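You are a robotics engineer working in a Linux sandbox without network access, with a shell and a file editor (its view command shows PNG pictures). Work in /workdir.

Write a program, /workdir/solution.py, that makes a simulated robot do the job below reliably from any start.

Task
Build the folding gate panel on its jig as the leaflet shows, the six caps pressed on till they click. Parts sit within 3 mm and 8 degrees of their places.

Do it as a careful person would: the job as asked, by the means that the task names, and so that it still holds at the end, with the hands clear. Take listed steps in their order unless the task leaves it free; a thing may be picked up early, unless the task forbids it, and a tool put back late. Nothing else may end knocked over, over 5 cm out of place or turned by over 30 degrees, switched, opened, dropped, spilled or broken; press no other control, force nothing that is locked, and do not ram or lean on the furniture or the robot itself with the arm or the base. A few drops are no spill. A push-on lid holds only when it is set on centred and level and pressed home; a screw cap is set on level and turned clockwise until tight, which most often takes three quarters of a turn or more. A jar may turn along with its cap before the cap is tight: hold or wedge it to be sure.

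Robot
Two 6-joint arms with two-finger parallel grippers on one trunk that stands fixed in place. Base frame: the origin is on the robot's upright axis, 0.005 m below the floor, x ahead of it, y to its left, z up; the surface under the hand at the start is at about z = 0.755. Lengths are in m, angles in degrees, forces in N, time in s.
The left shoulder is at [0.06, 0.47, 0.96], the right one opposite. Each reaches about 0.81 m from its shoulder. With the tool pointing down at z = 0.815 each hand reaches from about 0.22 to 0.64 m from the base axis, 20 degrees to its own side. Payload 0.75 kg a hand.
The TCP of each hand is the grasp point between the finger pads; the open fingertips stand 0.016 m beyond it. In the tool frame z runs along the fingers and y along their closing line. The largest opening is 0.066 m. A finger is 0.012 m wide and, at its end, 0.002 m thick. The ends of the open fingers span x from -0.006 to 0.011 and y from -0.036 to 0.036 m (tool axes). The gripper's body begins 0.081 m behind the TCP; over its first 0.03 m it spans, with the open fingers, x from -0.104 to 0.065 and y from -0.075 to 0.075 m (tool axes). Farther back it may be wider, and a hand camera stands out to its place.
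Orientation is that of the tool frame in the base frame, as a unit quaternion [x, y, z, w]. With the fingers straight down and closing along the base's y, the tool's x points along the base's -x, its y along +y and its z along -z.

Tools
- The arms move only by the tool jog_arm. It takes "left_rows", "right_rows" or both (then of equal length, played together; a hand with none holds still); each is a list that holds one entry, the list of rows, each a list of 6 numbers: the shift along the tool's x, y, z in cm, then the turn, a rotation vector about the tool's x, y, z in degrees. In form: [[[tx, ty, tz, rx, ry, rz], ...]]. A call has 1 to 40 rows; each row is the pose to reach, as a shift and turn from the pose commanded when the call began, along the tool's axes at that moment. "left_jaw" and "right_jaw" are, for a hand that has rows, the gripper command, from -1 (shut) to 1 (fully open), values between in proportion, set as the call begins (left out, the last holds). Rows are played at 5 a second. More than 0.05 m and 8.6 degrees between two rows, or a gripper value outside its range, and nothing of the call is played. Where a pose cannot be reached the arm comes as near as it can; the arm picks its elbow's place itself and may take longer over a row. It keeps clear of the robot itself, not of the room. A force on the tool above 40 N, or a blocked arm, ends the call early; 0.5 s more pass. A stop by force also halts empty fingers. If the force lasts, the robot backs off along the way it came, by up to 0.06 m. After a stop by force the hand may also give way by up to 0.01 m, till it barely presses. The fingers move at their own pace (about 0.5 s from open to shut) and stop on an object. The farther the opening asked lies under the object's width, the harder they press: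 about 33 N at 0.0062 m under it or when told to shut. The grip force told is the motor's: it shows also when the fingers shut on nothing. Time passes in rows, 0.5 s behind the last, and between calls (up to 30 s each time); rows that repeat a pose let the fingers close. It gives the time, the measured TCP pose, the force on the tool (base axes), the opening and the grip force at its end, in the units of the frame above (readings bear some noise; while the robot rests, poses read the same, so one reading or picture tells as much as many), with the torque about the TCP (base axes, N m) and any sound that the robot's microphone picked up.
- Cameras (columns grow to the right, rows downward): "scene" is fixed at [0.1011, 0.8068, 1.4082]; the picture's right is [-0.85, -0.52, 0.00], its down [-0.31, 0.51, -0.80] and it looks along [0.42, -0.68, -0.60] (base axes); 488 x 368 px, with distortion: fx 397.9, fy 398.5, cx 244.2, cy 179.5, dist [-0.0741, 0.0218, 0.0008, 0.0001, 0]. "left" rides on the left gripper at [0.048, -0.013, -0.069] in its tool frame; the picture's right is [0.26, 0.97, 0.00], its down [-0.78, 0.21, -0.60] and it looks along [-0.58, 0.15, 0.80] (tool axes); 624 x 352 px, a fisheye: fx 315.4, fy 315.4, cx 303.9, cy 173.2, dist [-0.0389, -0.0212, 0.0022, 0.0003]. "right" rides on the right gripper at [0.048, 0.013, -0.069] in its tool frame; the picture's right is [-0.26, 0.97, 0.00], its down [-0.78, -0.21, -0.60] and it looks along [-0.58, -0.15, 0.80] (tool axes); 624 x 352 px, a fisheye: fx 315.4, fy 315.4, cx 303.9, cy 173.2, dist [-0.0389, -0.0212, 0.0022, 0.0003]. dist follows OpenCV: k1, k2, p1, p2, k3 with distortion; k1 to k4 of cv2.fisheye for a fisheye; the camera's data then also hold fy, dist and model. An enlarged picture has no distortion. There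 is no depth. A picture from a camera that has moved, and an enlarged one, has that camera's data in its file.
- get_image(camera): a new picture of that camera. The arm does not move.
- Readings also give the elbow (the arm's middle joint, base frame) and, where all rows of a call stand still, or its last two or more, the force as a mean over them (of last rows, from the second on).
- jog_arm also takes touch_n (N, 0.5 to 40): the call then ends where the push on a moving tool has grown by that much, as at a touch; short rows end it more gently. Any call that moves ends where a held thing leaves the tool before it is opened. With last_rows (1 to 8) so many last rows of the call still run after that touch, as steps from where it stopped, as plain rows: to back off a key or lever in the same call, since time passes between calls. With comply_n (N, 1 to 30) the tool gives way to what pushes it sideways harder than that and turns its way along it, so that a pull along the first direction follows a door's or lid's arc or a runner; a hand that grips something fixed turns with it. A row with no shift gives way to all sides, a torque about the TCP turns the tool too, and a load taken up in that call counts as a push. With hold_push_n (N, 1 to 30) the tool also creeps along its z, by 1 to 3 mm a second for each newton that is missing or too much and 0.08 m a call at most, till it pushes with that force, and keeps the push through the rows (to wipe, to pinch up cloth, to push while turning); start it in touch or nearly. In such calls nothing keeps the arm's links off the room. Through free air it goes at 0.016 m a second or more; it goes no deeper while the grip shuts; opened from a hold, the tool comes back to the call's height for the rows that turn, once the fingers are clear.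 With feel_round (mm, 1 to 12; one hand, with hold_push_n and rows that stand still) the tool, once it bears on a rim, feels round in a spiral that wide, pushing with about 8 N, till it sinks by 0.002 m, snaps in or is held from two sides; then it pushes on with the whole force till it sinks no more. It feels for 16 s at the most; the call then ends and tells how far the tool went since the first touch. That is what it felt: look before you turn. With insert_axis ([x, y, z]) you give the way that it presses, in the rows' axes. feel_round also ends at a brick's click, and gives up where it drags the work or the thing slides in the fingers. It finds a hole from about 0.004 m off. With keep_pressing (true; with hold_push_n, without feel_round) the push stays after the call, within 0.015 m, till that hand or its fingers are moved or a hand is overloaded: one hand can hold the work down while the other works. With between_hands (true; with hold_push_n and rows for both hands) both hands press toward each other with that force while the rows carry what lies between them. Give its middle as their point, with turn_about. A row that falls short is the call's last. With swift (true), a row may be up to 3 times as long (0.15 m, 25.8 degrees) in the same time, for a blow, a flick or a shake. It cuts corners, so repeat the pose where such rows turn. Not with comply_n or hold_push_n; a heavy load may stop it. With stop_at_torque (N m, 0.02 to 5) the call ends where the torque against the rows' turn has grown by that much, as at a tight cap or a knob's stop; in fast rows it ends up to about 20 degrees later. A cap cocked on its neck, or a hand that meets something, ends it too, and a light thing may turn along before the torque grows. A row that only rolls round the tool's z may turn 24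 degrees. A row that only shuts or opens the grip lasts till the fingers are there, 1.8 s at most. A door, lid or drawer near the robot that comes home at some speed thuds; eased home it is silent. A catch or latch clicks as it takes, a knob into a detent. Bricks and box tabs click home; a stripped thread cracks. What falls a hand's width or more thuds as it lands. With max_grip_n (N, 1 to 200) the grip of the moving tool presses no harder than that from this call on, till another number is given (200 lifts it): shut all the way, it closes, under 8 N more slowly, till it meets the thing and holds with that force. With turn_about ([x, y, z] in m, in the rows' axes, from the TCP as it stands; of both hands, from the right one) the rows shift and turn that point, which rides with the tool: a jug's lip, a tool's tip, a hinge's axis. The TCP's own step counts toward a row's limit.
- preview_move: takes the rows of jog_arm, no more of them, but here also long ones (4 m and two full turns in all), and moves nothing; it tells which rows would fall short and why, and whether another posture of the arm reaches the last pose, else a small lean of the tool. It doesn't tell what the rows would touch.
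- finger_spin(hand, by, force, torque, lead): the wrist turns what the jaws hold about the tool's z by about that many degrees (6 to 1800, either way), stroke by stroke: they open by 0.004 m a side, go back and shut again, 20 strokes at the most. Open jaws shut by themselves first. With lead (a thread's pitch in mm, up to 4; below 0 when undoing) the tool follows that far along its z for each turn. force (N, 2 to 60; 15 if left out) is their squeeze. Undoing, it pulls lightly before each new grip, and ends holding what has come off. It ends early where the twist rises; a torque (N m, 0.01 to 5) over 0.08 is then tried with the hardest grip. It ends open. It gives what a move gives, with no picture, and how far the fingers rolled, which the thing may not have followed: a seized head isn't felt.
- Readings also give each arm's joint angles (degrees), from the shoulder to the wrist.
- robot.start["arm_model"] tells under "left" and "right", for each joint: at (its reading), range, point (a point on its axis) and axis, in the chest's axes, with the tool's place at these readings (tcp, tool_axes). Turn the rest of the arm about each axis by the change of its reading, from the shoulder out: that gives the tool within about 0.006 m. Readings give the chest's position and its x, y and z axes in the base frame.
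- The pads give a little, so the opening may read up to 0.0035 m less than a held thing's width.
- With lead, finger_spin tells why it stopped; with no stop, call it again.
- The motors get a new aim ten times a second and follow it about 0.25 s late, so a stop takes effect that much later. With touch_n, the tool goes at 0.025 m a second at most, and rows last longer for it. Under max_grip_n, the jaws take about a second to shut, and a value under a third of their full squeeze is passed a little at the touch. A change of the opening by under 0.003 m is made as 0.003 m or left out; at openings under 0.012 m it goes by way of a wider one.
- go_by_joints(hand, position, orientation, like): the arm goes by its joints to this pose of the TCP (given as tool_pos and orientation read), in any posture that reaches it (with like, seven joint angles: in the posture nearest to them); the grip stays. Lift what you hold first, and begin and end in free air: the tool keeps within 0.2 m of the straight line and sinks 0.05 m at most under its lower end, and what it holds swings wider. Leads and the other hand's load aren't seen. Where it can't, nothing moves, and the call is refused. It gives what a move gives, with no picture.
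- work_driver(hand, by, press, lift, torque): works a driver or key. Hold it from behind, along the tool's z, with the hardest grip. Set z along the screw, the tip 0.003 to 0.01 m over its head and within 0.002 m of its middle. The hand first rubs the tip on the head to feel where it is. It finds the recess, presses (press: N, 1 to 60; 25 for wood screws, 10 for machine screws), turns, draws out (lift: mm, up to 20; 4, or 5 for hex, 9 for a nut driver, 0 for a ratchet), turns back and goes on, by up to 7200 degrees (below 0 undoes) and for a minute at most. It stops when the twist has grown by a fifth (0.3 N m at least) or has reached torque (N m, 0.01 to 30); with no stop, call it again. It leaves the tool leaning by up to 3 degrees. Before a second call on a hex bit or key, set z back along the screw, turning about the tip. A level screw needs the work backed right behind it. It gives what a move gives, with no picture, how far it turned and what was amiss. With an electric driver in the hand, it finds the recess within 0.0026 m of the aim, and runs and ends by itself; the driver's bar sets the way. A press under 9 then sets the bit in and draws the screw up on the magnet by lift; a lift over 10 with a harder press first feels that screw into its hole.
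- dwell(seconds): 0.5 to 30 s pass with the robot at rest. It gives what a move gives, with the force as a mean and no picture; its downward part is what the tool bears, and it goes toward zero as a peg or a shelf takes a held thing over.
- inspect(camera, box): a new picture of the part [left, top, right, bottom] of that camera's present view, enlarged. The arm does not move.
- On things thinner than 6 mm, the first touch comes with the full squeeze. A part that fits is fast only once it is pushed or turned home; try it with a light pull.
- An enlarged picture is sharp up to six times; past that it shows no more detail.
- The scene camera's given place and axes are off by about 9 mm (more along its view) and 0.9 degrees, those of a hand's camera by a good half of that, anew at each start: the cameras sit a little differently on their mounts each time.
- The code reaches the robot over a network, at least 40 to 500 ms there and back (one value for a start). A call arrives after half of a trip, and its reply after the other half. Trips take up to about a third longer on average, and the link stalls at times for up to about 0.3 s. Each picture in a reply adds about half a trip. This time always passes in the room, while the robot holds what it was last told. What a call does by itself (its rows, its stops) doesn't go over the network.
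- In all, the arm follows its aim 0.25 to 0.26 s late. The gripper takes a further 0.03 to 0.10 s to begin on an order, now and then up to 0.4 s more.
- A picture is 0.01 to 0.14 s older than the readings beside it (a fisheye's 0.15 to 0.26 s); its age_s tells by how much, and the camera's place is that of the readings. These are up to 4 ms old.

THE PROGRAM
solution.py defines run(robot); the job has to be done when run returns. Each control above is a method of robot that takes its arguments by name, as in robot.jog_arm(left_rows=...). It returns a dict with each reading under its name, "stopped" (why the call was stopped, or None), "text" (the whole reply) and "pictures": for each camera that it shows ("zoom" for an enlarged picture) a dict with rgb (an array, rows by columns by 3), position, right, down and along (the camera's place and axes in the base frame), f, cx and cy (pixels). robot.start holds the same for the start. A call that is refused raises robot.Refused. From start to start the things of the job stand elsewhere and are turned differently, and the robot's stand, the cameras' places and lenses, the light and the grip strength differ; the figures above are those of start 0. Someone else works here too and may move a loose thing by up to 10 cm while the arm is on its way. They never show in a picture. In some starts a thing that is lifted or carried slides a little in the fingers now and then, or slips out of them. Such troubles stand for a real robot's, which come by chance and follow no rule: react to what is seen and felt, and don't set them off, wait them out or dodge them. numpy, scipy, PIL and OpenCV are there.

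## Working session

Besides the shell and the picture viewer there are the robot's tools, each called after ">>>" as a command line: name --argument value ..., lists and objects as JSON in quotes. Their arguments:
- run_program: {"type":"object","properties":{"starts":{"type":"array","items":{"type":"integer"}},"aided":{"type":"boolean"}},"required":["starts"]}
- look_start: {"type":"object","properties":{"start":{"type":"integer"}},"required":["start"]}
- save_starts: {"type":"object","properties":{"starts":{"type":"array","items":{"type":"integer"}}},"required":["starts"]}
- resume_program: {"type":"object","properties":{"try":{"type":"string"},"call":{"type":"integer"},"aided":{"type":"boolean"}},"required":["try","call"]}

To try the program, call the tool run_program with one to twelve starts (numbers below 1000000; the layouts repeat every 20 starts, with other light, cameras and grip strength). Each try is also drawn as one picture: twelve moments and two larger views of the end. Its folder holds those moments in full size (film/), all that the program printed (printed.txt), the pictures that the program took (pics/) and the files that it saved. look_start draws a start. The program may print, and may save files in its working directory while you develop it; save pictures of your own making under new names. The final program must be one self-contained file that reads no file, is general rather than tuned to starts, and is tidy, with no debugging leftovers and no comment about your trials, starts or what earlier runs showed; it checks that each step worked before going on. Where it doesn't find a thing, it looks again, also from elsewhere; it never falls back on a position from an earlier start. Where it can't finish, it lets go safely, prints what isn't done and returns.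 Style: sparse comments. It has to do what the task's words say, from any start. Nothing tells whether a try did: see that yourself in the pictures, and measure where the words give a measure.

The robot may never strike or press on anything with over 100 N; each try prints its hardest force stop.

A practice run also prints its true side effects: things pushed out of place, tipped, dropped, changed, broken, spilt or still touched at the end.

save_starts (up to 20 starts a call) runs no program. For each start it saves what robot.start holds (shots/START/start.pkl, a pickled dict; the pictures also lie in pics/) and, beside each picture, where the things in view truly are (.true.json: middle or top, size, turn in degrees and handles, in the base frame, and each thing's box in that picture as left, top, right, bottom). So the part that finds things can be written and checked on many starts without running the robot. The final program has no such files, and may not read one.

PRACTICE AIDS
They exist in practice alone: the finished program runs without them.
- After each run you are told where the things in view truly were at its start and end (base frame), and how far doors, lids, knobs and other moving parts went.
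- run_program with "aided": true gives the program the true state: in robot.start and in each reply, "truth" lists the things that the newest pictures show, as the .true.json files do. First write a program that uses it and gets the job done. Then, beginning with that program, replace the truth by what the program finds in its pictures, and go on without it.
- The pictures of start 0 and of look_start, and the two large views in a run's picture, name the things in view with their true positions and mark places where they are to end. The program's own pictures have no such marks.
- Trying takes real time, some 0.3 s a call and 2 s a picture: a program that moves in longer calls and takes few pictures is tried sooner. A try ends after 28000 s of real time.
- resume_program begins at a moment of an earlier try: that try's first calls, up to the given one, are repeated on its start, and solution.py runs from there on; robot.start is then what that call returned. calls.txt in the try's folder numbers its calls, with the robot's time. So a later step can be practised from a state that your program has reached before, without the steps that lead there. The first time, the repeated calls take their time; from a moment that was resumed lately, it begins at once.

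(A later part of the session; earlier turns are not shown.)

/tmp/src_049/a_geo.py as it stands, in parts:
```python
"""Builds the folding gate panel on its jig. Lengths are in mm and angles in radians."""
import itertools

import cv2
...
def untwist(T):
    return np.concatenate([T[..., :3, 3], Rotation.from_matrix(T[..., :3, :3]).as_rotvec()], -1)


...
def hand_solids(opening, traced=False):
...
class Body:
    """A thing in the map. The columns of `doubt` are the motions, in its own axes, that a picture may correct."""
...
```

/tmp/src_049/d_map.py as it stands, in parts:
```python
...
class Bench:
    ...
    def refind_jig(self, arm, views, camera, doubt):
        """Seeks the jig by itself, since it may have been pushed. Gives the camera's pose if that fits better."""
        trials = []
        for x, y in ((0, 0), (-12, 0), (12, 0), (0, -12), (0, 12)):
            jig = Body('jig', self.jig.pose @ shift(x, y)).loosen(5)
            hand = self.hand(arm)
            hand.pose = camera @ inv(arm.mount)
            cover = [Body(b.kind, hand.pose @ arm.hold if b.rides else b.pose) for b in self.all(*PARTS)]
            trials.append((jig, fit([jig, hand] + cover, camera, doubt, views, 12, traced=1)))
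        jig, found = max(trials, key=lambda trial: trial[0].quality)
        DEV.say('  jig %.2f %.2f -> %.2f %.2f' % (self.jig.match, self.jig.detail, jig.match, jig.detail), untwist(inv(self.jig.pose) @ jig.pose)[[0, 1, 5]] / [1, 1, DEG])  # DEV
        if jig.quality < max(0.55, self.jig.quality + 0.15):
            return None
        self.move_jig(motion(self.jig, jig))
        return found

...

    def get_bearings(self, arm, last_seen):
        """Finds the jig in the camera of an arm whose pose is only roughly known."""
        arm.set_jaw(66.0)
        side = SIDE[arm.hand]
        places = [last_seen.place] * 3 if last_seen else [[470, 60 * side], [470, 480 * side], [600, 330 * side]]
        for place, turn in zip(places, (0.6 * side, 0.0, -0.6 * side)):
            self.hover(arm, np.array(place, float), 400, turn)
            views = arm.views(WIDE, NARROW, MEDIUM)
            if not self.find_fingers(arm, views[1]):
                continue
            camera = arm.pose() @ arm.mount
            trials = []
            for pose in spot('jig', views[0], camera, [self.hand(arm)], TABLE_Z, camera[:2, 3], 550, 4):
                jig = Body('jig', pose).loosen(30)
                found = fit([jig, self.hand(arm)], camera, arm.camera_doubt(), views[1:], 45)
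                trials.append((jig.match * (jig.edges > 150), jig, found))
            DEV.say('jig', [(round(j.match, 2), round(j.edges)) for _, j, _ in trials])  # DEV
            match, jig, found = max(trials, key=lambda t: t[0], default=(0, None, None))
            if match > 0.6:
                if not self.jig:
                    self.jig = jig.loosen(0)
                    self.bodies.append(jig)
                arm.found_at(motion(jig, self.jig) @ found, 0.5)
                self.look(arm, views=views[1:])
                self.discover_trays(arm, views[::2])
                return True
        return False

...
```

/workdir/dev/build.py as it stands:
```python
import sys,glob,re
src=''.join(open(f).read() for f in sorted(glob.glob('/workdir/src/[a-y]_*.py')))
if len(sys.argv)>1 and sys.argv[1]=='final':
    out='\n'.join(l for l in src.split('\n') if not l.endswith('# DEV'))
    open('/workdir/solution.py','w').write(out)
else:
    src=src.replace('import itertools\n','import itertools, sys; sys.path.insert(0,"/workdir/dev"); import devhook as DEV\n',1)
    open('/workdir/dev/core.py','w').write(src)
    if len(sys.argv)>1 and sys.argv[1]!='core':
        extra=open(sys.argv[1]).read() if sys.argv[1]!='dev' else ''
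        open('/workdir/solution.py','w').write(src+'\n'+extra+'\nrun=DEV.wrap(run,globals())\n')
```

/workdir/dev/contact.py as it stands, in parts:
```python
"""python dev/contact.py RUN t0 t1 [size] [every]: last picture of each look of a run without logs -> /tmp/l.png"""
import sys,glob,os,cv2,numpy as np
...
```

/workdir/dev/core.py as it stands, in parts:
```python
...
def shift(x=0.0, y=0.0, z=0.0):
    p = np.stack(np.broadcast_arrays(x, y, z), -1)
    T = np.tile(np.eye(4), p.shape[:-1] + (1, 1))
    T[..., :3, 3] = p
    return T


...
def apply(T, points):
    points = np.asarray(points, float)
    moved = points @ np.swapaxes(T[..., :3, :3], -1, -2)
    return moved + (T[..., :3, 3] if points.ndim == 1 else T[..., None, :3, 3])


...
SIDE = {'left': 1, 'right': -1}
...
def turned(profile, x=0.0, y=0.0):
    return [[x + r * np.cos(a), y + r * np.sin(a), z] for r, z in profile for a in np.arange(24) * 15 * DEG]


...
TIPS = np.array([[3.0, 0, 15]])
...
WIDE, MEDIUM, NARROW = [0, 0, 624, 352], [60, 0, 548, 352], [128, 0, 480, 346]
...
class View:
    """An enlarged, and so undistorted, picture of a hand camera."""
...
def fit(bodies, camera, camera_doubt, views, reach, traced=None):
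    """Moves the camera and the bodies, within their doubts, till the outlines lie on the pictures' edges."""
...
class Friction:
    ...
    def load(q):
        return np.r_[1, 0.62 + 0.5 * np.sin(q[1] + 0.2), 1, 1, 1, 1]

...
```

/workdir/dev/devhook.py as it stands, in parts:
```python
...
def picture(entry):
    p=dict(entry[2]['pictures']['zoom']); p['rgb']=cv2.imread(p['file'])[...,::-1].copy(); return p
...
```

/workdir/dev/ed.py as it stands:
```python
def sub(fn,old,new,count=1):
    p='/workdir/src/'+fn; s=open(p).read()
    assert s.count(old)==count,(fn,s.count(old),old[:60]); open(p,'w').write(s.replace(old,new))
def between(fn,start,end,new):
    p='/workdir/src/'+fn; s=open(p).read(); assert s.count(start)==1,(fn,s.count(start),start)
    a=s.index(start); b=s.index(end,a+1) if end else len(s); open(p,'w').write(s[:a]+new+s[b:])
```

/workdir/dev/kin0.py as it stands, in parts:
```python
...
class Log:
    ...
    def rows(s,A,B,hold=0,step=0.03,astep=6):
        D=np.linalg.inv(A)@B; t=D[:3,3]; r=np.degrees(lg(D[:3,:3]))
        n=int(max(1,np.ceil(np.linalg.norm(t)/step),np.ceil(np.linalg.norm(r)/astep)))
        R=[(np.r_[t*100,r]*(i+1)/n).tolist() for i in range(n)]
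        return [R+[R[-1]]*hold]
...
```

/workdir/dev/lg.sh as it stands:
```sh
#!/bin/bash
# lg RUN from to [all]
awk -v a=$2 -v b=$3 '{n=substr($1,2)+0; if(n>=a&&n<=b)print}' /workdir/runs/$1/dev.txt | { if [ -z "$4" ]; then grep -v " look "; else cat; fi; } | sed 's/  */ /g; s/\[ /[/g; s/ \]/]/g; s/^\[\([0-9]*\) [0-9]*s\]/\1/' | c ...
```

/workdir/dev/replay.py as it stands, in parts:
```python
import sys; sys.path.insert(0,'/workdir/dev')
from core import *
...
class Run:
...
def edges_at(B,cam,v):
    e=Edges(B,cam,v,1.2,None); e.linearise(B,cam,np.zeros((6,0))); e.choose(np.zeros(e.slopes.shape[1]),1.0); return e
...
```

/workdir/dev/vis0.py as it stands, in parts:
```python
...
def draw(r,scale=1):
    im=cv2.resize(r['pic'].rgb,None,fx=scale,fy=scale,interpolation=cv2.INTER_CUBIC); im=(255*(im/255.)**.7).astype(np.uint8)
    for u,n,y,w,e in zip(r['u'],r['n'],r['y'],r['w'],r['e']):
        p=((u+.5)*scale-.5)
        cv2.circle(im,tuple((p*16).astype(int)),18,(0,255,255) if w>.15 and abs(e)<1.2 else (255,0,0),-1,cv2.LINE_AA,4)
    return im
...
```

>>> run_program --starts '[701258,701009,700120,700504]' --aided true

```text
start 701258: the program ran to its end; ended at 2927 s after 1596 calls; force stops 2, the hardest at 41 N; side effects: none; picture: runs/051_start701258/film.png
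truly, at the start (base frame, m): gate jig middle [0.463, -0.025, 0.765], turned -87.0 degrees; gate post middle [0.467, 0.302, 0.781], turned -74.0 degrees; gate post middle [0.454, 0.348, 0.781], turned -74.0 degrees; gate post middle [0.441, 0.394, 0.781], turned -74.0 degrees; riveted slat middle [0.458, -0.275, 0.781], turned -87.0 degrees; plain slat middle [0.455, -0.234, 0.778], turned -87.0 degrees; riveted slat middle [0.463, -0.357, 0.781], turned -87.0 degrees; plain slat middle [0.46, -0.316, 0.778], turned -87.0 degrees; brass spacer middle [0.398, 0.219, 0.777], turned -74.0 degrees; brass spacer middle [0.455, 0.236, 0.777], turned -74.0 degrees; brass spacer middle [0.513, 0.253, 0.777], turned -74.0 degrees; brass spacer middle [0.571, 0.27, 0.777], turned -74.0 degrees; press cap middle [0.346, -0.436, 0.773], turned -7.0 degrees; press cap middle [0.403, -0.416, 0.773], turned 3.0 degrees; press cap middle [0.445, -0.414, 0.773], turned 3.0 degrees; press cap middle [0.487, -0.411, 0.773], turned 3.0 degrees
truly, at the end (base frame, m): gate jig middle [0.473, -0.014, 0.765], turned -89.0 degrees; gate post middle [0.47, 0.111, 0.784], turned 91.0 degrees; gate post middle [0.476, -0.139, 0.784], turned -89.0 degrees; gate post middle [0.473, -0.014, 0.784], turned -89.0 degrees; riveted slat middle [0.474, -0.076, 0.788], turned 55.0 degrees; plain slat middle [0.475, -0.077, 0.789], turned 128.0 degrees; riveted slat middle [0.472, 0.049, 0.788], turned -125.0 degrees; plain slat middle [0.472, 0.049, 0.789], turned 127.0 degrees; brass spacer middle [0.385, 0.109, 0.789], turned -77.0 degrees; brass spacer middle [0.391, -0.141, 0.785], turned -134.0 degrees; brass spacer middle [0.374, -0.073, 0.771], turned -71.0 degrees; press cap middle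 [0.346, -0.435, 0.773], turned -7.0 degrees; press cap middle [0.403, -0.416, 0.773], turned 3.0 degrees; press cap middle [0.445, -0.414, 0.773], turned 3.0 degrees; press cap middle [0.487, -0.411, 0.773], turned 3.0 degrees; press cap middle [0.537, -0.399, 0.773], turned 8.0 degrees
Trying again: the post slipped out.
Trying again: the post lies on its side.
Trying again: stopped in row 9 (left hand): the force on the tool passed its limit at 41 N (the readings are from after the stop).
Trying again: the post cannot be set down as it is held.
Trying again: stopped in row 4 (right hand): the force on the tool passed its limit at 40 N (the readings are from after the stop).
Trying again: the post does not lie as it should.
Trying again: the post is not where it should be.
Trying again: the post lies on its side.
Trying again: the plain slat does not go on.
Trying again: the fingers do not get round the spacer.
Giving up: a spacer could not be fitted.
Not fitted: 1 x spacer, 6 x cap
real 4336 s cpu 275 s

start 701009: the program ran to its end; ended at 1366 s after 794 calls; force stops 0; side effects: none; picture: runs/051_start701009/film.png
truly, at the start (base frame, m): gate jig middle [0.448, -0.036, 0.765], turned -91.0 degrees; gate post middle [0.399, 0.268, 0.781], turned -103.0 degrees; gate post middle [0.409, 0.315, 0.781], turned -103.0 degrees; gate post middle [0.419, 0.362, 0.781], turned -103.0 degrees; riveted slat middle [0.423, -0.285, 0.78], turned -91.0 degrees; plain slat middle [0.424, -0.244, 0.777], turned -91.0 degrees; riveted slat middle [0.421, -0.367, 0.78], turned -91.0 degrees; plain slat middle [0.422, -0.326, 0.777], turned -91.0 degrees; brass spacer middle [0.298, 0.229, 0.776], turned -103.0 degrees; brass spacer middle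 [0.356, 0.216, 0.776], turned -103.0 degrees; brass spacer middle [0.415, 0.203, 0.776], turned -103.0 degrees; brass spacer middle [0.473, 0.19, 0.776], turned -103.0 degrees; press cap middle [0.315, -0.421, 0.772], turned -1.0 degrees; press cap middle [0.287, -0.275, 0.761], turned -99.0 degrees; press cap middle [0.399, -0.422, 0.772], turned -1.0 degrees; press cap middle [0.441, -0.423, 0.772], turned -1.0 degrees
truly, at the end (base frame, m): gate jig middle [0.448, -0.036, 0.765], turned -91.0 degrees; gate post middle [0.445, -0.161, 0.784], turned -91.0 degrees; gate post middle [0.45, 0.088, 0.784], turned 89.0 degrees; gate post middle [0.447, -0.037, 0.784], turned 89.0 degrees; riveted slat middle [0.446, -0.099, 0.787], turned -127.0 degrees; plain slat middle [0.449, 0.025, 0.788], turned 125.0 degrees; riveted slat middle [0.449, 0.025, 0.787], turned -128.0 degrees; plain slat middle [0.447, -0.099, 0.788], turned 125.0 degrees; brass spacer middle [0.365, 0.09, 0.788], turned 12.0 degrees; brass spacer middle [0.36, -0.16, 0.784], turned -24.0 degrees; brass spacer middle [0.53, -0.163, 0.788], turned -119.0 degrees; press cap middle [0.532, -0.038, 0.797], turned -70.0 degrees; press cap middle [0.36, -0.16, 0.797], turned -119.0 degrees; press cap middle [0.362, -0.035, 0.797], turned 38.0 degrees; press cap middle [0.535, 0.087, 0.797], turned 130.0 degrees; press cap middle [0.53, -0.163, 0.797], turned -1.0 degrees
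Trying again: the riveted slat slipped out.
The panel is built and all six caps have clicked.
real 2056 s cpu 116 s

start 700120: the program ran to its end; ended at 2147 s after 1103 calls; force stops 0; side effects: none; picture: runs/051_start700120/film.png
truly, at the start (base frame, m): gate jig middle [0.495, 0.057, 0.759], turned 5.0 degrees; gate post middle [0.518, 0.383, 0.775], turned -62.0 degrees; gate post middle [0.495, 0.425, 0.775], turned -62.0 degrees; gate post middle [0.472, 0.467, 0.775], turned -62.0 degrees; riveted slat middle [0.558, -0.192, 0.774], turned -82.0 degrees; plain slat middle [0.553, -0.151, 0.771], turned -82.0 degrees; riveted slat middle [0.569, -0.273, 0.774], turned -82.0 degrees; plain slat middle [0.564, -0.233, 0.771], turned -82.0 degrees; brass spacer middle [0.467, 0.287, 0.77], turned -62.0 degrees; brass spacer middle [0.52, 0.316, 0.77], turned -62.0 degrees; brass spacer middle [0.573, 0.344, 0.77], turned -62.0 degrees; brass spacer middle [0.626, 0.373, 0.77], turned -62.0 degrees; press cap middle [0.463, -0.354, 0.766], turned 174.0 degrees; press cap middle [0.514, -0.337, 0.766], turned 8.0 degrees; press cap middle [0.548, -0.318, 0.766], turned 51.0 degrees; press cap middle [0.587, -0.315, 0.766], turned -26.0 degrees
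truly, at the end (base frame, m): gate jig middle [0.488, 0.052, 0.759], turned 5.0 degrees; gate post middle [0.612, 0.063, 0.778], turned -175.0 degrees; gate post middle [0.487, 0.052, 0.778], turned 5.0 degrees; gate post middle [0.363, 0.041, 0.778], turned 5.0 degrees; riveted slat middle [0.549, 0.057, 0.781], turned -31.0 degrees; plain slat middle [0.549, 0.057, 0.782], turned -139.0 degrees; riveted slat middle [0.426, 0.047, 0.781], turned -32.0 degrees; plain slat middle [0.425, 0.046, 0.782], turned -139.0 degrees; brass spacer middle [0.604, 0.147, 0.782], turned 35.0 degrees; brass spacer middle [0.356, 0.125, 0.778], turned -63.0 degrees; brass spacer middle [0.371, -0.043, 0.782], turned -132.0 degrees; press cap middle [0.619, -0.022, 0.791], turned 0.0 degrees; press cap middle [0.48, 0.137, 0.791], turned 47.0 degrees; press cap middle [0.371, -0.044, 0.791], turned 66.0 degrees; press cap middle [0.604, 0.148, 0.791], turned 25.0 degrees; press cap middle [0.356, 0.126, 0.791], turned 59.0 degrees
Trying again: the post slipped out.
Trying again: the cap did not click.
Trying again: the cap does not lie as it should.
Trying again: the cap lies another way round.
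The panel is built and all six caps have clicked.
real 3329 s cpu 134 s

start 700504: the program ran to its end; ended at 1743 s after 842 calls; force stops 0; side effects: none; picture: runs/051_start700504/film.png
truly, at the start (base frame, m): gate jig middle [0.412, -0.111, 0.758], turned -179.0 degrees; gate post middle [0.5, 0.191, 0.774], turned -117.0 degrees; gate post middle [0.521, 0.234, 0.774], turned -117.0 degrees; gate post middle [0.543, 0.276, 0.774], turned -117.0 degrees; riveted slat middle [0.391, -0.344, 0.773], turned -99.0 degrees; plain slat middle [0.397, -0.304, 0.77], turned -99.0 degrees; riveted slat middle [0.378, -0.425, 0.773], turned -99.0 degrees; plain slat middle [0.384, -0.385, 0.77], turned -99.0 degrees; brass spacer middle [0.392, 0.177, 0.769], turned -117.0 degrees; brass spacer middle [0.446, 0.151, 0.769], turned -117.0 degrees; brass spacer middle [0.5, 0.124, 0.769], turned -117.0 degrees; brass spacer middle [0.553, 0.097, 0.769], turned -117.0 degrees; press cap middle [0.27, -0.474, 0.765], turned 45.0 degrees; press cap middle [0.307, -0.471, 0.765], turned -9.0 degrees; press cap middle [0.343, -0.494, 0.765], turned -53.0 degrees; press cap middle [0.39, -0.484, 0.765], turned -9.0 degrees
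truly, at the end (base frame, m): gate jig middle [0.412, -0.111, 0.758], turned -179.0 degrees; gate post middle [0.287, -0.112, 0.777], turned -179.0 degrees; gate post middle [0.537, -0.11, 0.777], turned 1.0 degrees; gate post middle [0.412, -0.111, 0.777], turned -179.0 degrees; riveted slat middle [0.475, -0.111, 0.78], turned 145.0 degrees; plain slat middle [0.474, -0.111, 0.781], turned -143.0 degrees; riveted slat middle [0.35, -0.111, 0.78], turned -36.0 degrees; plain slat middle [0.35, -0.111, 0.781], turned -143.0 degrees; brass spacer middle [0.537, -0.196, 0.777], turned -112.0 degrees; brass spacer middle [0.288, -0.197, 0.781], turned -124.0 degrees; brass spacer middle [0.536, -0.025, 0.781], turned -114.0 degrees; press cap middle [0.414, -0.196, 0.79], turned 15.0 degrees; press cap middle [0.287, -0.027, 0.79], turned -45.0 degrees; press cap middle [0.411, -0.026, 0.79], turned 58.0 degrees; press cap middle [0.288, -0.197, 0.79], turned -19.0 degrees; press cap middle [0.536, -0.025, 0.79], turned -122.0 degrees
Trying again: the cap is not where it should be.
The panel is built and all six caps have clicked.
real 2554 s cpu 92 s
```

```bash
cd /workdir; bash dev/lg.sh 051_start701258 0 2000 | grep "fingers 0\|fingers 1\|TAKE\|PLAN" | cut -c1-110 | awk '/PLAN/{p=$3" "$4" "$5" "$6" "$7; next} {print $0, "|", p}' | awk 'NR<=3 || /right/' | head -40
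```

```text
8 fingers 0.69 [4.07 -0.11 -9.27] [172. 172. 158.] | 
20 fingers 0.99 [3.82 -0.87 3.15] [135. 136. 123.] | 
43 TAKE miss [-0.12 -0.08 0.19] push 0.3 lift 0.0 | post left tilt 27 off
75 TAKE miss [-0.03 0.59 3.11] push 4.29 lift 0.0 | post right tilt 27 off
84 TAKE miss [1.49 1.97 2.88] push 5.81 lift 0.0 | post right tilt 27 off
111 TAKE miss [0.64 0.93 2.76] push 5.15 lift 0.0 | post right tilt 27 off
117 TAKE miss [2.02 1.46 2.74] push 4.15 lift 0.0 | post right tilt 27 off
165 TAKE miss [2.74 1.08 2.94] push 6.01 lift 0.0 | post right tilt 27 off
171 TAKE miss [1.19 1.25 2.62] push 5.27 lift 0.0 | post right tilt 27 off
311 TAKE miss [1.13 2.1 2.69] push 3.97 lift 0.0 | post right tilt -45 off
321 TAKE miss [2.01 0.58 2.9] push 3.55 lift 0.0 | post right tilt -45 off
346 TAKE miss [-0.66 -0.15 -0.39] push -0.48 lift 0.0 | post right tilt 27 off
405 TAKE miss [1.62 0.27 2.53] push 0.78 lift 0.0 | post right tilt 20 off
415 TAKE miss [-1.94 1.85 2.21] push -2.17 lift 0.0 | post right tilt 20 off
724 TAKE miss [0.72 -0.18 -0.07] push -2.15 lift 0.0 | riveted slat right tilt 27
792 TAKE miss [0.65 0.3 0.11] push 2.12 lift 0.0 | riveted slat right tilt 27
840 TAKE miss [1.76 0.72 -0.08] push 5.55 lift 0.0 | plain slat right tilt 35
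897 TAKE miss [0.8 0.12 0.15] push 1.94 lift 0.0 | plain slat right tilt 27
1044 TAKE miss [0.9 0.45 1.27] push -0.2 lift 0.0 | plain slat right tilt 27
1107 TAKE miss [2.19 3.94 5.02] push 4.51 lift 3.68 | spacer right tilt 27 off
1113 TAKE miss [2.6 3.57 4.75] push 4.28 lift 3.68 | spacer right tilt 27 off
1119 TAKE miss [1.64 3.13 4.9] push 6.29 lift 3.68 | spacer right tilt 27 off
1140 TAKE miss [2.8 3.55 4.96] push 6.13 lift 3.68 | spacer right tilt 27 off
1147 TAKE miss [2.99 3.02 4.9] push 6.59 lift 3.68 | spacer right tilt 27 off
1157 TAKE miss [0.73 1.93 4.99] push 4.89 lift 3.68 | spacer right tilt 27 off
1175 TAKE miss [0.61 1.08 4.9] push 4.35 lift 3.67 | spacer right tilt 35 off
1184 TAKE miss [1.29 3.29 4.98] push 6.14 lift 3.67 | spacer right tilt 35 off
1190 TAKE miss [-0.5 1. 4.85] push 4.41 lift 3.67 | spacer right tilt 35 off
1291 TAKE miss [0.97 1.14 4.67] push 7.26 lift 3.68 | spacer right tilt 27 off
1296 TAKE miss [2.22 2.15 4.47] push 8.39 lift 3.68 | spacer right tilt 27 off
1299 TAKE miss [0.63 0.46 4.66] push 4.8 lift 3.68 | spacer right tilt 27 off
1309 TAKE miss [0.18 0.64 4.42] push 5.56 lift 3.68 | spacer right tilt 27 off
1313 TAKE miss [-0.08 -0.42 4.76] push 7.13 lift 3.68 | spacer right tilt 27 off
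1318 TAKE miss [0.71 -0.76 4.59] push 6.93 lift 3.68 | spacer right tilt 27 off
1330 TAKE miss [0.98 0.68 4.74] push 5.25 lift 3.68 | spacer right tilt 27 off
1335 TAKE miss [0.69 0.06 4.59] push 5.42 lift 3.68 | spacer right tilt 27 off
1339 TAKE miss [0.44 -0.25 4.91] push 4.51 lift 3.68 | spacer right tilt 27 off
1350 TAKE miss [-0.63 1.42 5.13] push 4.64 lift 3.68 | spacer right tilt 27 off
1357 TAKE miss [3.1 0.15 5.09] push 9.13 lift 3.68 | spacer right tilt 27 off
1360 TAKE miss [-0.24 1.42 5.24] push 4.65 lift 3.68 | spacer right tilt 27 off
```

```bash
cd /workdir && sed -n '/^# Sections of a finger/,/^class Body/p' src/a_geo.py; grep -h "] fingers" runs/04[79]_*/dev.txt runs/051_*/dev.txt | awk '{print $4}' | sort -n | tr '\n' ' '; ls /tmp/*fing* dev/*fing* 2>/dev/null
cat > /tmp/ff.py <<'E'
import sys,glob,time; sys.path.insert(0,'/workdir/dev')
from replay import *
R=Run('051_start701258')
k=R.looks[8]; V=View(DEV.picture(R.L[7]),k['white'])
print(R.L[7][1],k['opening'])
h=Body('hand',np.eye(4),hand_solids(k['opening'],True))
e=edges_at([h],k['mount'],V)
im=DEV.draw(e,1.5)
cv2.imwrite('/tmp/l.png',im[250:,:,::-1])
E
python /tmp/ff.py
```

```text
# Sections of a finger: z, least and most x, inner and outer y beyond half the opening.
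FINGER = np.array([[16, -1.85, 8.1, -0.15, 1.6], [-12, -11.7, 13.5, 2.5, 14], [-39, -21.5, 20.5, 5, 26],
                   [-44, -24.5, 23.7, 6.1, 30], [-81, -28, 24, 12, 30]])
TIPS = np.array([[3.0, 0, 15]])
PALM = [block(-38, 30, -75, 75, -130, -81), block(30, 65, -30, 30, -110, -73),
        [[x, y, z] for y in (-22, 22) for x, z in ((-38, -88), (-104, -99), (-115, -122), (-38, -150))],
        block(-35, 35, -35, 35, -230, -130)]


def finger_piece(sections, side, opening, grow=0.0):
    return [[x, side * (opening / 2 + y), z + grow] for z, x0, x1, y0, y1 in sections
            for x in (x0 - grow, x1 + grow) for y in (y0 - grow / 3, y1 + grow)]


def hand_solids(opening, traced=False):
    solids = [Solid(points, UNSEEN) for points in (PALM[0], PALM[2])]
    for side in (-1, 1):
        solids.append(Solid(finger_piece(FINGER[:2], side, opening), BLACK) if traced else
                      Solid(finger_piece(FINGER[:2], side, opening, 0.8), UNSEEN))
        solids += [Solid(finger_piece(sections, side, opening, grow), UNSEEN)
                   for sections, grow in ((FINGER[1:3], 1.5), (FINGER[2:], 0.6))]
    return solids


def family(kind):
    return kind.split()[-1]


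def is_bar(kind):
    return family(kind) in ('post', 'slat')


def headings(kind):
    return spin('z', np.arange(0, 360, 180 if is_bar(kind) else 30) * DEG)


def on_its_side(kind):
    """The ways in which a part may lie that has fallen over."""
    poses = headings(kind) @ shift(z=7.8) @ spin('y', 90 * DEG) @ shift(*-SHAPES[kind][0].middle)
    return poses[:0] if family(kind) == 'slat' else poses


class Body:
0.6 0.69 0.76 0.8 0.9 0.91 0.91 0.91 0.91 0.91 0.92 0.93 0.94 0.95 0.95 0.96 0.96 0.96 0.96 0.96 0.96 0.97 0.97 0.97 0.97 0.97 0.97 0.98 0.98 0.98 0.98 0.98 0.98 0.98 0.98 0.99 0.99 0.99 0.99 0.99 0.99 0.99 0.99 0.99 0.99 0.99 0.99 0.99 1.0 1.0 1.0 1.0 1.0 1.0 1.0 1.0 1.0 1.0 {'camera': 'right', 'box': [128, 0, 480, 346]} 66.0
```

View /tmp/l.png

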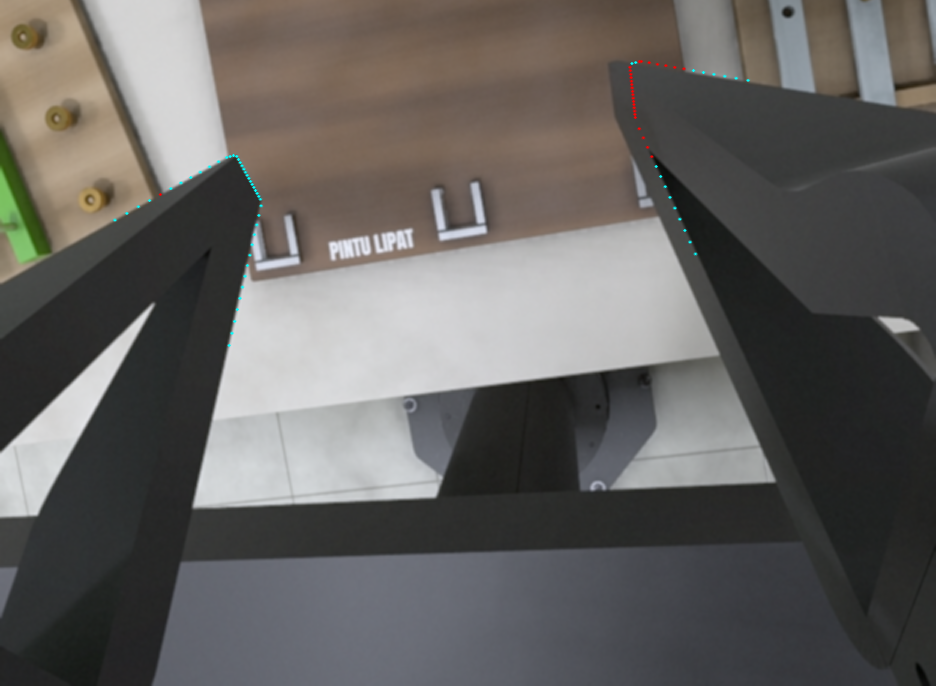

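```bash
cd /workdir && grep "] fingers" runs/04[0-9]_*/dev.txt runs/051_*/dev.txt | awk '$4<0.88' | cut -c6-110; grep -h "] fingers" runs/04[0-9]_*/dev.txt | sed 's/.*fingers//; s/\[/ /g; s/\]/ /g' | python -c "
import sys,numpy as np
a=np.array([l.split()[:4] for l in sys.stdin],float); a=a[a[:,0]>.88]; print(len(a),a.mean(0),a.std(0),abs(a).max(0))"
```

```text
041_start14/dev.txt:[8 14s] fingers 0.83 96 [-1.03  0.71  8.36] [175. 176. 163.]
041_start5001/dev.txt:[13 19s] fingers 0.87 91 [ 0.06  0.06 -0.05] [158. 156. 145.]
041_start5004/dev.txt:[20 36s] fingers 0.83 92 [ 4.8  -0.71  1.07] [187. 165. 144.]
044_start30003/dev.txt:[8 13s] fingers 0.82 91 [-2.79  1.7  -5.78] [201. 194. 169.]
044_start30015/dev.txt:[8 14s] fingers 0.21 92 [-1.63 -3.32 -0.68] [168. 167. 160.]
044_start30015/dev.txt:[12 18s] fingers 0.41 86 [ 2.21  6.13 -3.04] [168. 167. 160.]
044_start30015/dev.txt:[19 29s] fingers 0.19 91 [ 0.16 -0.28 -0.1 ] [168. 167. 160.]
044_start30015/dev.txt:[23 34s] fingers 0.39 87 [ 1.97  5.9  -3.34] [168. 167. 160.]
044_start30015/dev.txt:[30 45s] fingers 0.17 92 [ 0.76  0.92 -0.1 ] [168. 167. 160.]
044_start30015/dev.txt:[34 50s] fingers 0.42 89 [ 1.64  5.76 -3.97] [168. 167. 160.]
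044_start30015/dev.txt:[41 61s] fingers 0.18 92 [ 0.99  1.37 -0.1 ] [168. 167. 160.]
044_start30015/dev.txt:[45 65s] fingers 0.4 89 [ 2.02  6.23 -3.62] [168. 167. 160.]
044_start30015/dev.txt:[52 76s] fingers 0.21 92 [ 1.25  2.03 -0.1 ] [168. 167. 160.]
044_start30015/dev.txt:[56 81s] fingers 0.39 87 [ 2.36  6.27 -2.68] [168. 167. 160.]
044_start30015/dev.txt:[63 92s] fingers 0.18 92 [ 0.83  1.09 -0.09] [168. 167. 160.]
044_start30015/dev.txt:[67 97s] fingers 0.41 86 [ 2.19  6.11 -2.97] [168. 167. 160.]
044_start30015/dev.txt:[74 108s] fingers 0.18 94 [-1.67 -3.64 -0.35] [168. 167. 160.]
044_start30015/dev.txt:[78 112s] fingers 0.4 87 [ 2.54  6.46 -2.61] [168. 167. 160.]
044_start30015/dev.txt:[85 124s] fingers 0.18 92 [ 0.79  0.87 -0.12] [168. 167. 160.]
044_start30015/dev.txt:[89 128s] fingers 0.41 86 [ 2.33  6.19 -2.94] [168. 167. 160.]
044_start30015/dev.txt:[96 139s] fingers 0.2 91 [-0.17 -0.99 -0.08] [168. 167. 160.]
044_start30015/dev.txt:[100 144s] fingers 0.4 87 [ 2.18  6.15 -3.18] [168. 167. 160.]
044_start30015/dev.txt:[107 155s] fingers 0.16 92 [ 1.04  1.47 -0.1 ] [168. 167. 160.]
044_start30015/dev.txt:[111 160s] fingers 0.4 88 [ 2.01  6.13 -3.49] [168. 167. 160.]
044_start30015/dev.txt:[118 171s] fingers 0.19 93 [-1.96 -3.86 -0.66] [168. 167. 160.]
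044_start30015/dev.txt:[122 176s] fingers 0.41 88 [ 1.55  5.3  -3.42] [168. 167. 160.]
044_start30015/dev.txt:[129 187s] fingers 0.18 92 [ 0.8   1.16 -0.07] [168. 167. 160.]
044_start30015/dev.txt:[133 192s] fingers 0.42 89 [ 1.87  6.28 -3.78] [168. 167. 160.]
044_start30015/dev.txt:[140 203s] fingers 0.21 92 [ 1.15  2.39 -0.99] [168. 167. 160.]
044_start30015/dev.txt:[144 208s] fingers 0.41 86 [ 2.16  6.1  -3.15] [168. 167. 160.]
044_start30015/dev.txt:[151 218s] fingers 0.2 93 [-1.65 -2.99 -1.12] [168. 167. 160.]
044_start30015/dev.txt:[155 223s] fingers 0.42 89 [ 2.01  6.31 -3.73] [168. 167. 160.]
044_start30015/dev.txt:[162 234s] fingers 0.21 92 [ 1.17  2.3  -0.82] [168. 167. 160.]
044_start30015/dev.txt:[166 239s] fingers 0.42 88 [ 2.08  6.16 -3.37] [168. 167. 160.]
044_start30015/dev.txt:[173 250s] fingers 0.18 92 [ 1.03  1.44 -0.09] [168. 167. 160.]
044_start30015/dev.txt:[177 254s] fingers 0.43 87 [ 2.09  6.13 -3.32] [168. 167. 160.]
044_start30015/dev.txt:[184 265s] fingers 0.17 94 [-1.28 -2.19 -1.22] [168. 167. 160.]
044_start30015/dev.txt:[188 270s] fingers 0.42 89 [ 1.66  5.62 -3.75] [168. 167. 160.]
044_start30015/dev.txt:[195 281s] fingers 0.18 92 [ 0.72  0.8  -0.11] [168. 167. 160.]
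044_start30015/dev.txt:[199 286s] fingers 0.41 87 [ 2.1   6.14 -3.33] [168. 167. 160.]
044_start30015/dev.txt:[206 296s] fingers 0.2 92 [ 1.05  1.46 -0.1 ] [168. 167. 160.]
044_start30015/dev.txt:[210 301s] fingers 0.43 89 [ 1.98  6.51 -4.06] [168. 167. 160.]
044_start30015/dev.txt:[217 312s] fingers 0.19 91 [-0.02 -0.4  -0.05] [168. 167. 160.]
044_start30015/dev.txt:[221 317s] fingers 0.4 89 [ 1.87  6.53 -4.05] [168. 167. 160.]
044_start30015/dev.txt:[228 328s] fingers 0.18 91 [-0.49 -1.56 -0.05] [168. 167. 160.]
044_start30015/dev.txt:[232 333s] fingers 0.44 87 [ 2.24  6.34 -3.19] [168. 167. 160.]
044_start30015/dev.txt:[239 344s] fingers 0.19 93 [ 0.3   0.05 -0.09] [168. 167. 160.]
044_start30015/dev.txt:[243 348s] fingers 0.43 89 [ 1.63  5.68 -3.8 ] [168. 167. 160.]
044_start30015/dev.txt:[250 360s] fingers 0.21 92 [ 1.19  1.83 -0.07] [168. 167. 160.]
044_start30015/dev.txt:[254 364s] fingers 0.44 89 [ 1.66  5.63 -3.62] [168. 167. 160.]
044_start30015/dev.txt:[261 375s] fingers 0.18 92 [ 0.69  0.71 -0.12] [168. 167. 160.]
044_start30015/dev.txt:[265 380s] fingers 0.42 89 [ 2.08  6.18 -3.48] [168. 167. 160.]
044_start30015/dev.txt:[272 391s] fingers 0.19 91 [ 0.08 -0.47 -0.1 ] [168. 167. 160.]
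044_start30015/dev.txt:[276 396s] fingers 0.42 89 [ 1.56  5.54 -3.86] [168. 167. 160.]
046_start30015/dev.txt:[8 14s] fingers 0.76 [8.05 8.15 8.72] [168. 167. 160.]
046_start40005/dev.txt:[8 14s] fingers 0.82 [-0.44  4.91 10.97] [196. 192. 176.]
046_start40007/dev.txt:[8 14s] fingers 0.8 [  3.2    0.45 -12.83] [178. 170. 151.]
047_start30015/dev.txt:[8 14s] fingers 0.76 [8.09 8.19 8.68] [168. 167. 160.]
047_start50012/dev.txt:[8 13s] fingers 0.6 [-4.54  6.17 -8.23] [188. 186. 169.]
049_start50015/dev.txt:[8 14s] fingers 0.8 [6.22 8.21 7.06] [162. 160. 151.]
051_start701258/dev.txt:[8 14s] fingers 0.69 [ 4.07 -0.11 -9.27] [172. 172. 158.]
124 [ 0.97806452 41.56693548  0.43717742  0.17677419] [2.66602707e-02 4.54641346e+01 3.05548807e+00 5.06419620e+00] [ 1.   98.    7.62 15.13]
```

```bash
cd /workdir; cat > dev/fingtest.py <<'E'
import sys,glob,time,copy,pickle,os; sys.path.insert(0,'/workdir/dev')
from replay import *
def collect():
    out=[]
    for d in sorted(glob.glob('/workdir/runs/04[79]_*')+glob.glob('/workdir/runs/051_*')):
        R=Run(d.split('/')[-1])
        for hand in SIDE:
            g=next(r for n,k,r in R.L if n=='get_image' and k['camera']==hand); p=g['pictures'][hand]
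            cam=shift(*np.multiply(p['position'],1000)); cam[:3,:3]=Rotation.from_matrix(np.c_[p['right'],p['down'],p['along']]).as_matrix()
            s=R.L[0][2]; T=shift(*np.multiply(s[hand+'_tool_pos'],1000)); T[:3,:3]=Rotation.from_quat(s[hand+'_orientation']).as_matrix()
            V=[]
            for c,k in sorted(R.looks.items()):
                if k['hand']==hand and k['opening']>65 and len(V)<5:
                    i=next(i for i in (c,c-1) if R.L[i][1]['box']==NARROW)
                    v=View(DEV.picture(R.L[i]),k['white']); v.image=v.image.astype(np.float16); V.append(v); k0=k
            if V: out.append((d[-10:]+hand[0],inv(T)@cam,k0['opening'],V,k0['mount']))
    return out
if not os.path.exists('/tmp/fing.pkl'): pickle.dump(collect(),open('/tmp/fing.pkl','wb'))
DATA=pickle.load(open('/tmp/fing.pkl','rb'))
def boosted(v,k=3):
    v=copy.copy(v); im=v.image.astype(np.float32); v.image=im+k*np.maximum(im[...,:1]-im[...,2:],0); return v
def run(mount,opening,views,starts,reach=12):
    T=[]
    for a in starts:
        h=Body('hand',np.eye(4),hand_solids(opening,True))
        c=fit([h],mount@shift(*a),np.diag([4]*3+[0.004]*3),views,reach); T.append((h.match,c))
    return max(T,key=lambda t:t[0])
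FLAT=[(0,0,0),*turned([(10,0)])[::3]]
DEEP=[(x,y,z) for z in(0,-9,9) for x,y,_ in FLAT]
def tip(c): return apply(inv(c),TIPS[0])
if __name__=='__main__':
    for name,mount,op,V,used in DATA:
        m0,c0=run(mount,op,[boosted(v) for v in V],DEEP)
        res=[run(mount,op,[boosted(V[0],k)],S) for k,S in((0,FLAT),(0,DEEP),(3,FLAT),(3,DEEP))]
        errs=[norm(tip(c)-tip(c0)) for m,c in res]
        if max(errs)>.7 or min(m for m,c in res)<.88 or m0<.9: print(name,len(V),'%.2f'%m0,tip(mount)-tip(c0),*['| %.2f %.1f'%(m,e) for (m,c),e in zip(res,errs)],flush=True)
    print(len(DATA))
E
python dev/build.py core; time python dev/fingtest.py
```

```text
start30015r 5 0.95 [8.21 8.3  8.89] | 0.76 0.2 | 0.77 0.2 | 1.00 0.1 | 1.00 0.1
start50015r 5 0.92 [6.28 7.96 7.11] | 0.80 0.1 | 0.80 0.1 | 0.97 0.1 | 0.97 0.0
tart701258r 5 0.98 [  6.32   0.97 -14.4 ] | 0.69 5.7 | 0.99 0.0 | 0.99 0.1 | 0.99 0.1
55
real	1m26.753s
user	1m24.119s
sys	0m1.904s
```

```bash
cd /workdir && cat > /tmp/ft2.py <<'E'
import sys; sys.path.insert(0,'/workdir/dev')
from fingtest import *
rng=np.random.default_rng(1); rows=[]
for name,mount,op,V,used in DATA:
    m0,c0=run(mount,op,[boosted(v) for v in V],DEEP)
    for i,v in enumerate(V):
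        off=rng.normal(0,[5,5,8]); start=c0@shift(*off)
        res=[run(start,op,[boosted(v,k)],S) for k,S in((0,FLAT),(3,DEEP))]
        errs=[norm(tip(c)-tip(c0)) for m,c in res]; rows.append([res[0][0],errs[0],res[1][0],errs[1]])
        if errs[1]>.5 or res[1][0]<.85: print(name,i,off,*['| %.2f %.1f'%(m,e) for (m,c),e in zip(res,errs)],flush=True)
r=np.array(rows); print(len(r),'old: wrong accepted',((r[:,0]>.6)&(r[:,1]>1)).sum(),'rejected',(r[:,0]<=.6).sum(),'new: wrong',((r[:,2]>.75)&(r[:,3]>1)).sum(),'rejected',(r[:,2]<=.75).sum())
E
time python /tmp/ft2.py
```

```text
start50012r 4 [ 0.48 -0.89  1.62] | 1.00 0.7 | 1.00 0.6
start50001r 4 [-0.57 -7.01 -0.28] | 0.85 0.0 | 0.85 0.0
start50015r 3 [-4.1  -5.91  1.3 ] | 0.77 0.2 | 0.80 0.2
220 old: wrong accepted 2 rejected 4 new: wrong 0 rejected 0
real	2m0.413s
user	1m59.902s
sys	0m0.642s
```

```bash
cd /workdir && python - <<'E'
import sys; sys.path.insert(0,'dev')
from ed import *
between('d_map.py',"        trials = []\n        for aside in [(0, 0, 0)","    def get_bearings","""        view, trials = copy.copy(view), []
        # Dark wood differs from the fingers by little but its colour.
        view.image = view.image + 3 * np.maximum(view.image[..., :1] - view.image[..., 2:], 0)
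        for z, (x, y, _) in itertools.product((0, -9, 9), [(0, 0, 0), *turned([(10, 0)])[::3]]):
            hand = self.hand(arm, traced=True)
            camera = fit([hand], hand.pose @ arm.mount @ shift(x, y, z), np.diag([4] * 3 + [0.004] * 3), [view], 12)
            trials.append((hand.match, inv(hand.pose) @ camera))
        match, mount = max(trials, key=lambda trial: trial[0])
        DEV.say('fingers', match, untwist(inv(arm.mount) @ mount)[:3], arm.white)  # DEV
        if match > 0.75:
            arm.mount = mount
        return match > 0.75

""")
sub('a_geo.py',"import itertools\n","import copy\nimport itertools\n")
E
grep -n "def find_fingers" -A19 src/d_map.py | tail -8
bash dev/lg.sh 051_start701258 0 420 | grep -B16 -A3 "STOPPED" | cut -c1-150; bash dev/lg.sh 051_start700120 0 2000 | grep -B26 -A8 "did not click" | cut -c1-150
```

```text
203-            arm.mount = mount
204-        return match > 0.75
205-
206-    def get_bearings(self, arm, last_seen):
207-        """Finds the jig in the camera of an arm whose pose is only roughly known."""
208-        arm.set_jaw(66.0)
209-        side = SIDE[arm.hand]
210-        places = [last_seen.place] * 3 if last_seen else [[470, 60 * side], [470, 480 * side], [600, 330 * side]]
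47 load 0.95 0.92/275 w 15.5 [0.17 -1.12 0.2 0.27 -0.43 0.17]
51 load 0.95 0.74/268 w 15.5 [0.01 0.06 0.08 -0.03 -0.02 -0.]
51 guides
54 load 0.92 0.88/276 w 15.5 [0.09 0.25 -0.14 -0.12 -0.05 0.01]
59 SETTLED [0.47 -0.1 -0.43 -0.86 -0.16 -1.91] play 0.05
60 DOWN -0.5 [0.84 -0.28 1.76 -0.43 -0.34 0.09] push -0.02
65 part 0.94 0.79/321 w 50.5 [0.12 -0.17 0. 0. 0. -0.03]
65 PLAN post right tilt 27 off 3 cost 0.11 
70 retry 0.95 0.64 0.96 0.82 1 [-0.12 -0.07 -1.02]
70 part 0.96 0.82/289 w 50.2 [0.14 -0.45 -1.02 0.46 0. 0.03]
73 retry 0.88 0.71 0.9 0.71 1 [0.06 -0.11 0.33]
73 part 0.88 0.71/327 w 28.1 [-0.15 -0.29 0. -0. -0. -0.01]
75 TAKE miss [-0.03 0.59 3.11] push 4.29 lift 0.0
84 TAKE miss [1.49 1.97 2.88] push 5.81 lift 0.0
88 retry 0.71 0.18 0.72 0.31 1 [0.04 -0.52 0.1]
88 load 0.71 0.18/247 w 15.5 [-2.64 -0.92 -0.01 0.75 0.12 0.42]
90 STOPPED stopped in row 4 (right hand): the held thing left the tool; the commanded pose is now the measured one
91 TROUBLE the post slipped out
102 PLAN post right tilt 27 off 27 cost 1.06 
106 retry 0.80 0.23 0.81 0.48 1 [-0.11 2.98 0.77]
--
269 SETTLED [-0.53 -0.8 -1.01 -0.56 -0.15 -0.49] play 0.54
270 DOWN 4.7 [1.34 -1.18 2.04 1.34 -1.34 2.69] push 1.26
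271 DOWN 1.0 [1.15 -1.39 4.39 1.12 -0.89 5.31] push 2.67
273 retry 0.77 0.07 0.88 0.63 4 [-12.83 -0.5 1.29]
273 load 0.88 0.63/216 w 15.5 [-0.44 -11.76 2.66 -4.01 0.22 -0.42]
273 SEEN [-10.63 -0.24 8.8 -11.02 -1.54 -5.08]
274 SLIDE [1. 0.04] [-4.76 -5.64 10.92 -5.16 -4.95 -1.42] push 10.44
276 retry 0.52 0.37 0.83 0.43 1 [0.46 -0.18 1.83]
276 load 0.83 0.43/212 w 15.5 [0.18 0.24 1.85 -0.85 0.44 2.51]
276 SEEN [-4.29 -10.42 8.8 -5.63 -0.29 -6.71]
277 SLIDE [0.99 0.1] [-2.3 -11.08 13.48 -3.25 -3.43 0.09] push 14.32
279 load 0.84 0.74/211 w 15.5 [-0.2 1.08 1.13 0.06 0.05 0.33]
279 SEEN [-3.14 -9.76 8.71 -4.29 0.17 -4.32]
280 SLIDE [0.99 0.1] [-3.18 -8.52 13.24 -3.9 -1.47 3.22] push 21.52
282 load 0.80 0.61/210 w 15.5 [0.12 0.73 -0.34 -0.69 0.17 0.83]
282 SEEN [-2.68 -9.96 7.91 -3.81 0.24 -4.47]
283 STOPPED stopped in row 9 (left hand): the force on the tool passed its limit at 41 N (the readings are from after the stop); t
284 TROUBLE stopped in row 9 (left hand): the force on the tool passed its limit at 41 N (the readings are from after the stop)
289 TROUBLE the post cannot be set down as it is held
298 PLAN post right tilt -45 off -85pin cost 19.4 rest [40.98 52.9 17.71 1.61]
--
350 retry 0.71 0.06 0.71 0.06 1 [0.22 -0.06 0.19]
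350 load 0.71 0.06/224 w 15.5 [-2.42 -0.7 1.17 -0.15 0.09 0.35]
353 retry 0.71 0.06 0.71 0.06 0 [0.06 0. 0.03]
353 load 0.71 0.06/223 w 15.5 [0.04 -0.11 0.15 -0.01 -0.09 0.]
353 guides
356 retry 0.71 0.06 0.7 0.06 1 [0.17 -0.12 0.43]
356 load 0.71 0.06/192 w 15.5 [-0.03 0. 0.11 -1.14 -0.02 0.17]
358 SETTLED [0.54 -0.08 0.78 0.55 -0.16 0.42] play 0.00
359 DOWN 4.7 [0.69 0.02 2.58 0.68 0.18 2.59] push 4.44
361 retry 0.65 0.05 0.63 0.19 1 [0.82 0.36 -1.4]
361 load 0.65 0.05/196 w 15.5 [-0.13 -0.92 1.32 -3.63 0.01 0.01]
361 SEEN [-0.36 -0.6 8.93 -0.8 -0.32 -4.39]
362 SLIDE [1. 0.05] [-0.7 2.46 12.83 -1. 0.64 0.02] push 13.27
364 retry 0.62 0.05 0.65 0.19 1 [0.18 0.68 -2.27]
364 load 0.62 0.05/211 w 15.5 [-0.09 0.2 1.22 -1. -0.06 -0.17]
364 SEEN [-0.32 2.77 9.84 -0.84 0.39 -6.49]
365 STOPPED stopped in row 4 (right hand): the force on the tool passed its limit at 40 N (the readings are from after the stop); 
366 TROUBLE stopped in row 4 (right hand): the force on the tool passed its limit at 40 N (the readings are from after the stop)
371 retry 0.63 0.05 0.59 0.26 3 [-0.61 4.94 -1.3]
371 load 0.63 0.05/240 w 15.5 [0.49 0.54 1.96 0.26 -1.22 0.47]
830 load 0.82 0.79/79 w 14.5 [-0.11 0.05 0.2 -0.31 0. 0.]
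835 SETTLED [-0.2 0.23 -0.14] play 0.00
836 DOWN 9.5 [-0.01 0.87 1.19] push 0.19
837 DOWN 9.5 [0.82 -0.21 0.75] push -0.42
838 DOWN 7.2 [1.6 0.25 0.13] push -0.01
839 DOWN 2.5 [0.51 1.92 1.93] push -1.33
840 DOWN 2.5 [-0.16 2.04 0.72] push -2.81
842 retry 0.71 0.66 0.83 0.72 1 [-0.08 0.54 -0.6]
842 load 0.71 0.66/83 w 14.5 [-0.29 0.26 0.06 0.02 0.01 -0.]
842 SEEN [0.13 2.15 -5.53]
843 DOWN 1.0 [-0.12 2.19 0.52] push -2.77
844 PRESS [-0.29 -0.14 -0.53] [-0.23 0.52 3.86]
845 PRESS [-0.25 -0.11 -0.68] [13.55 12.43 6.8]
846 PRESS [-0.16 -0.13 -0.79] [-0.26 0.13 11.46]
847 PRESS [0.22 -0.19 -1.03] [1.82 1.23 14.12]
848 PRESS [0.06 -0.2 -1.04] [6.11 4.82 18.88]
849 PRESS [0.17 -0.24 -1.16] [-6.7 -6.18 22.72]
850 PRESS [0.25 -0.46 -1.55] [17.76 16.14 25.56]
856 PUT 0.75 0.53/97 col 0.88 [0.22 1.02]
856 DONE cap ((1, -1),)
856 PLAN press right tilt 45 cost 1.9
859 PUT 0.82 0.65/99 col 0.90 [-0.16 1.02]
865 DOWN 0.0 [0.45 0.81 1.33] push 1.13
866 DOWN -2.5 [1.54 1.79 1.26] push -0.27
867 PRESS [2.02 -2.89 -0.5] [0.74 0.64 9.13]
868 PRESS [3.25 -7.03 -4.07] [-2.87 -2.79 13.75]
870 TROUBLE the cap did not click
870 PLAN press left tilt 50 cost 3.7
874 PUT 0.14 0.03/92 col 0.17 [0. 0.]
876 PUT 0.18 0.17/101 col 0.19 [0. 0.]
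880 PUT 0.10 0.10/88 col 0.14 [0. 0.]
883 PUT 0.31 0.30/91 col 0.22 [0. 0.]
883 TROUBLE the cap does not lie as it should
887 PUT 0.19 0.16/86 col 0.17 [0. 0.]
891 jig 0.61 0.37 -> 0.74 0.66 [-0.24 -1.78 0.02]
```

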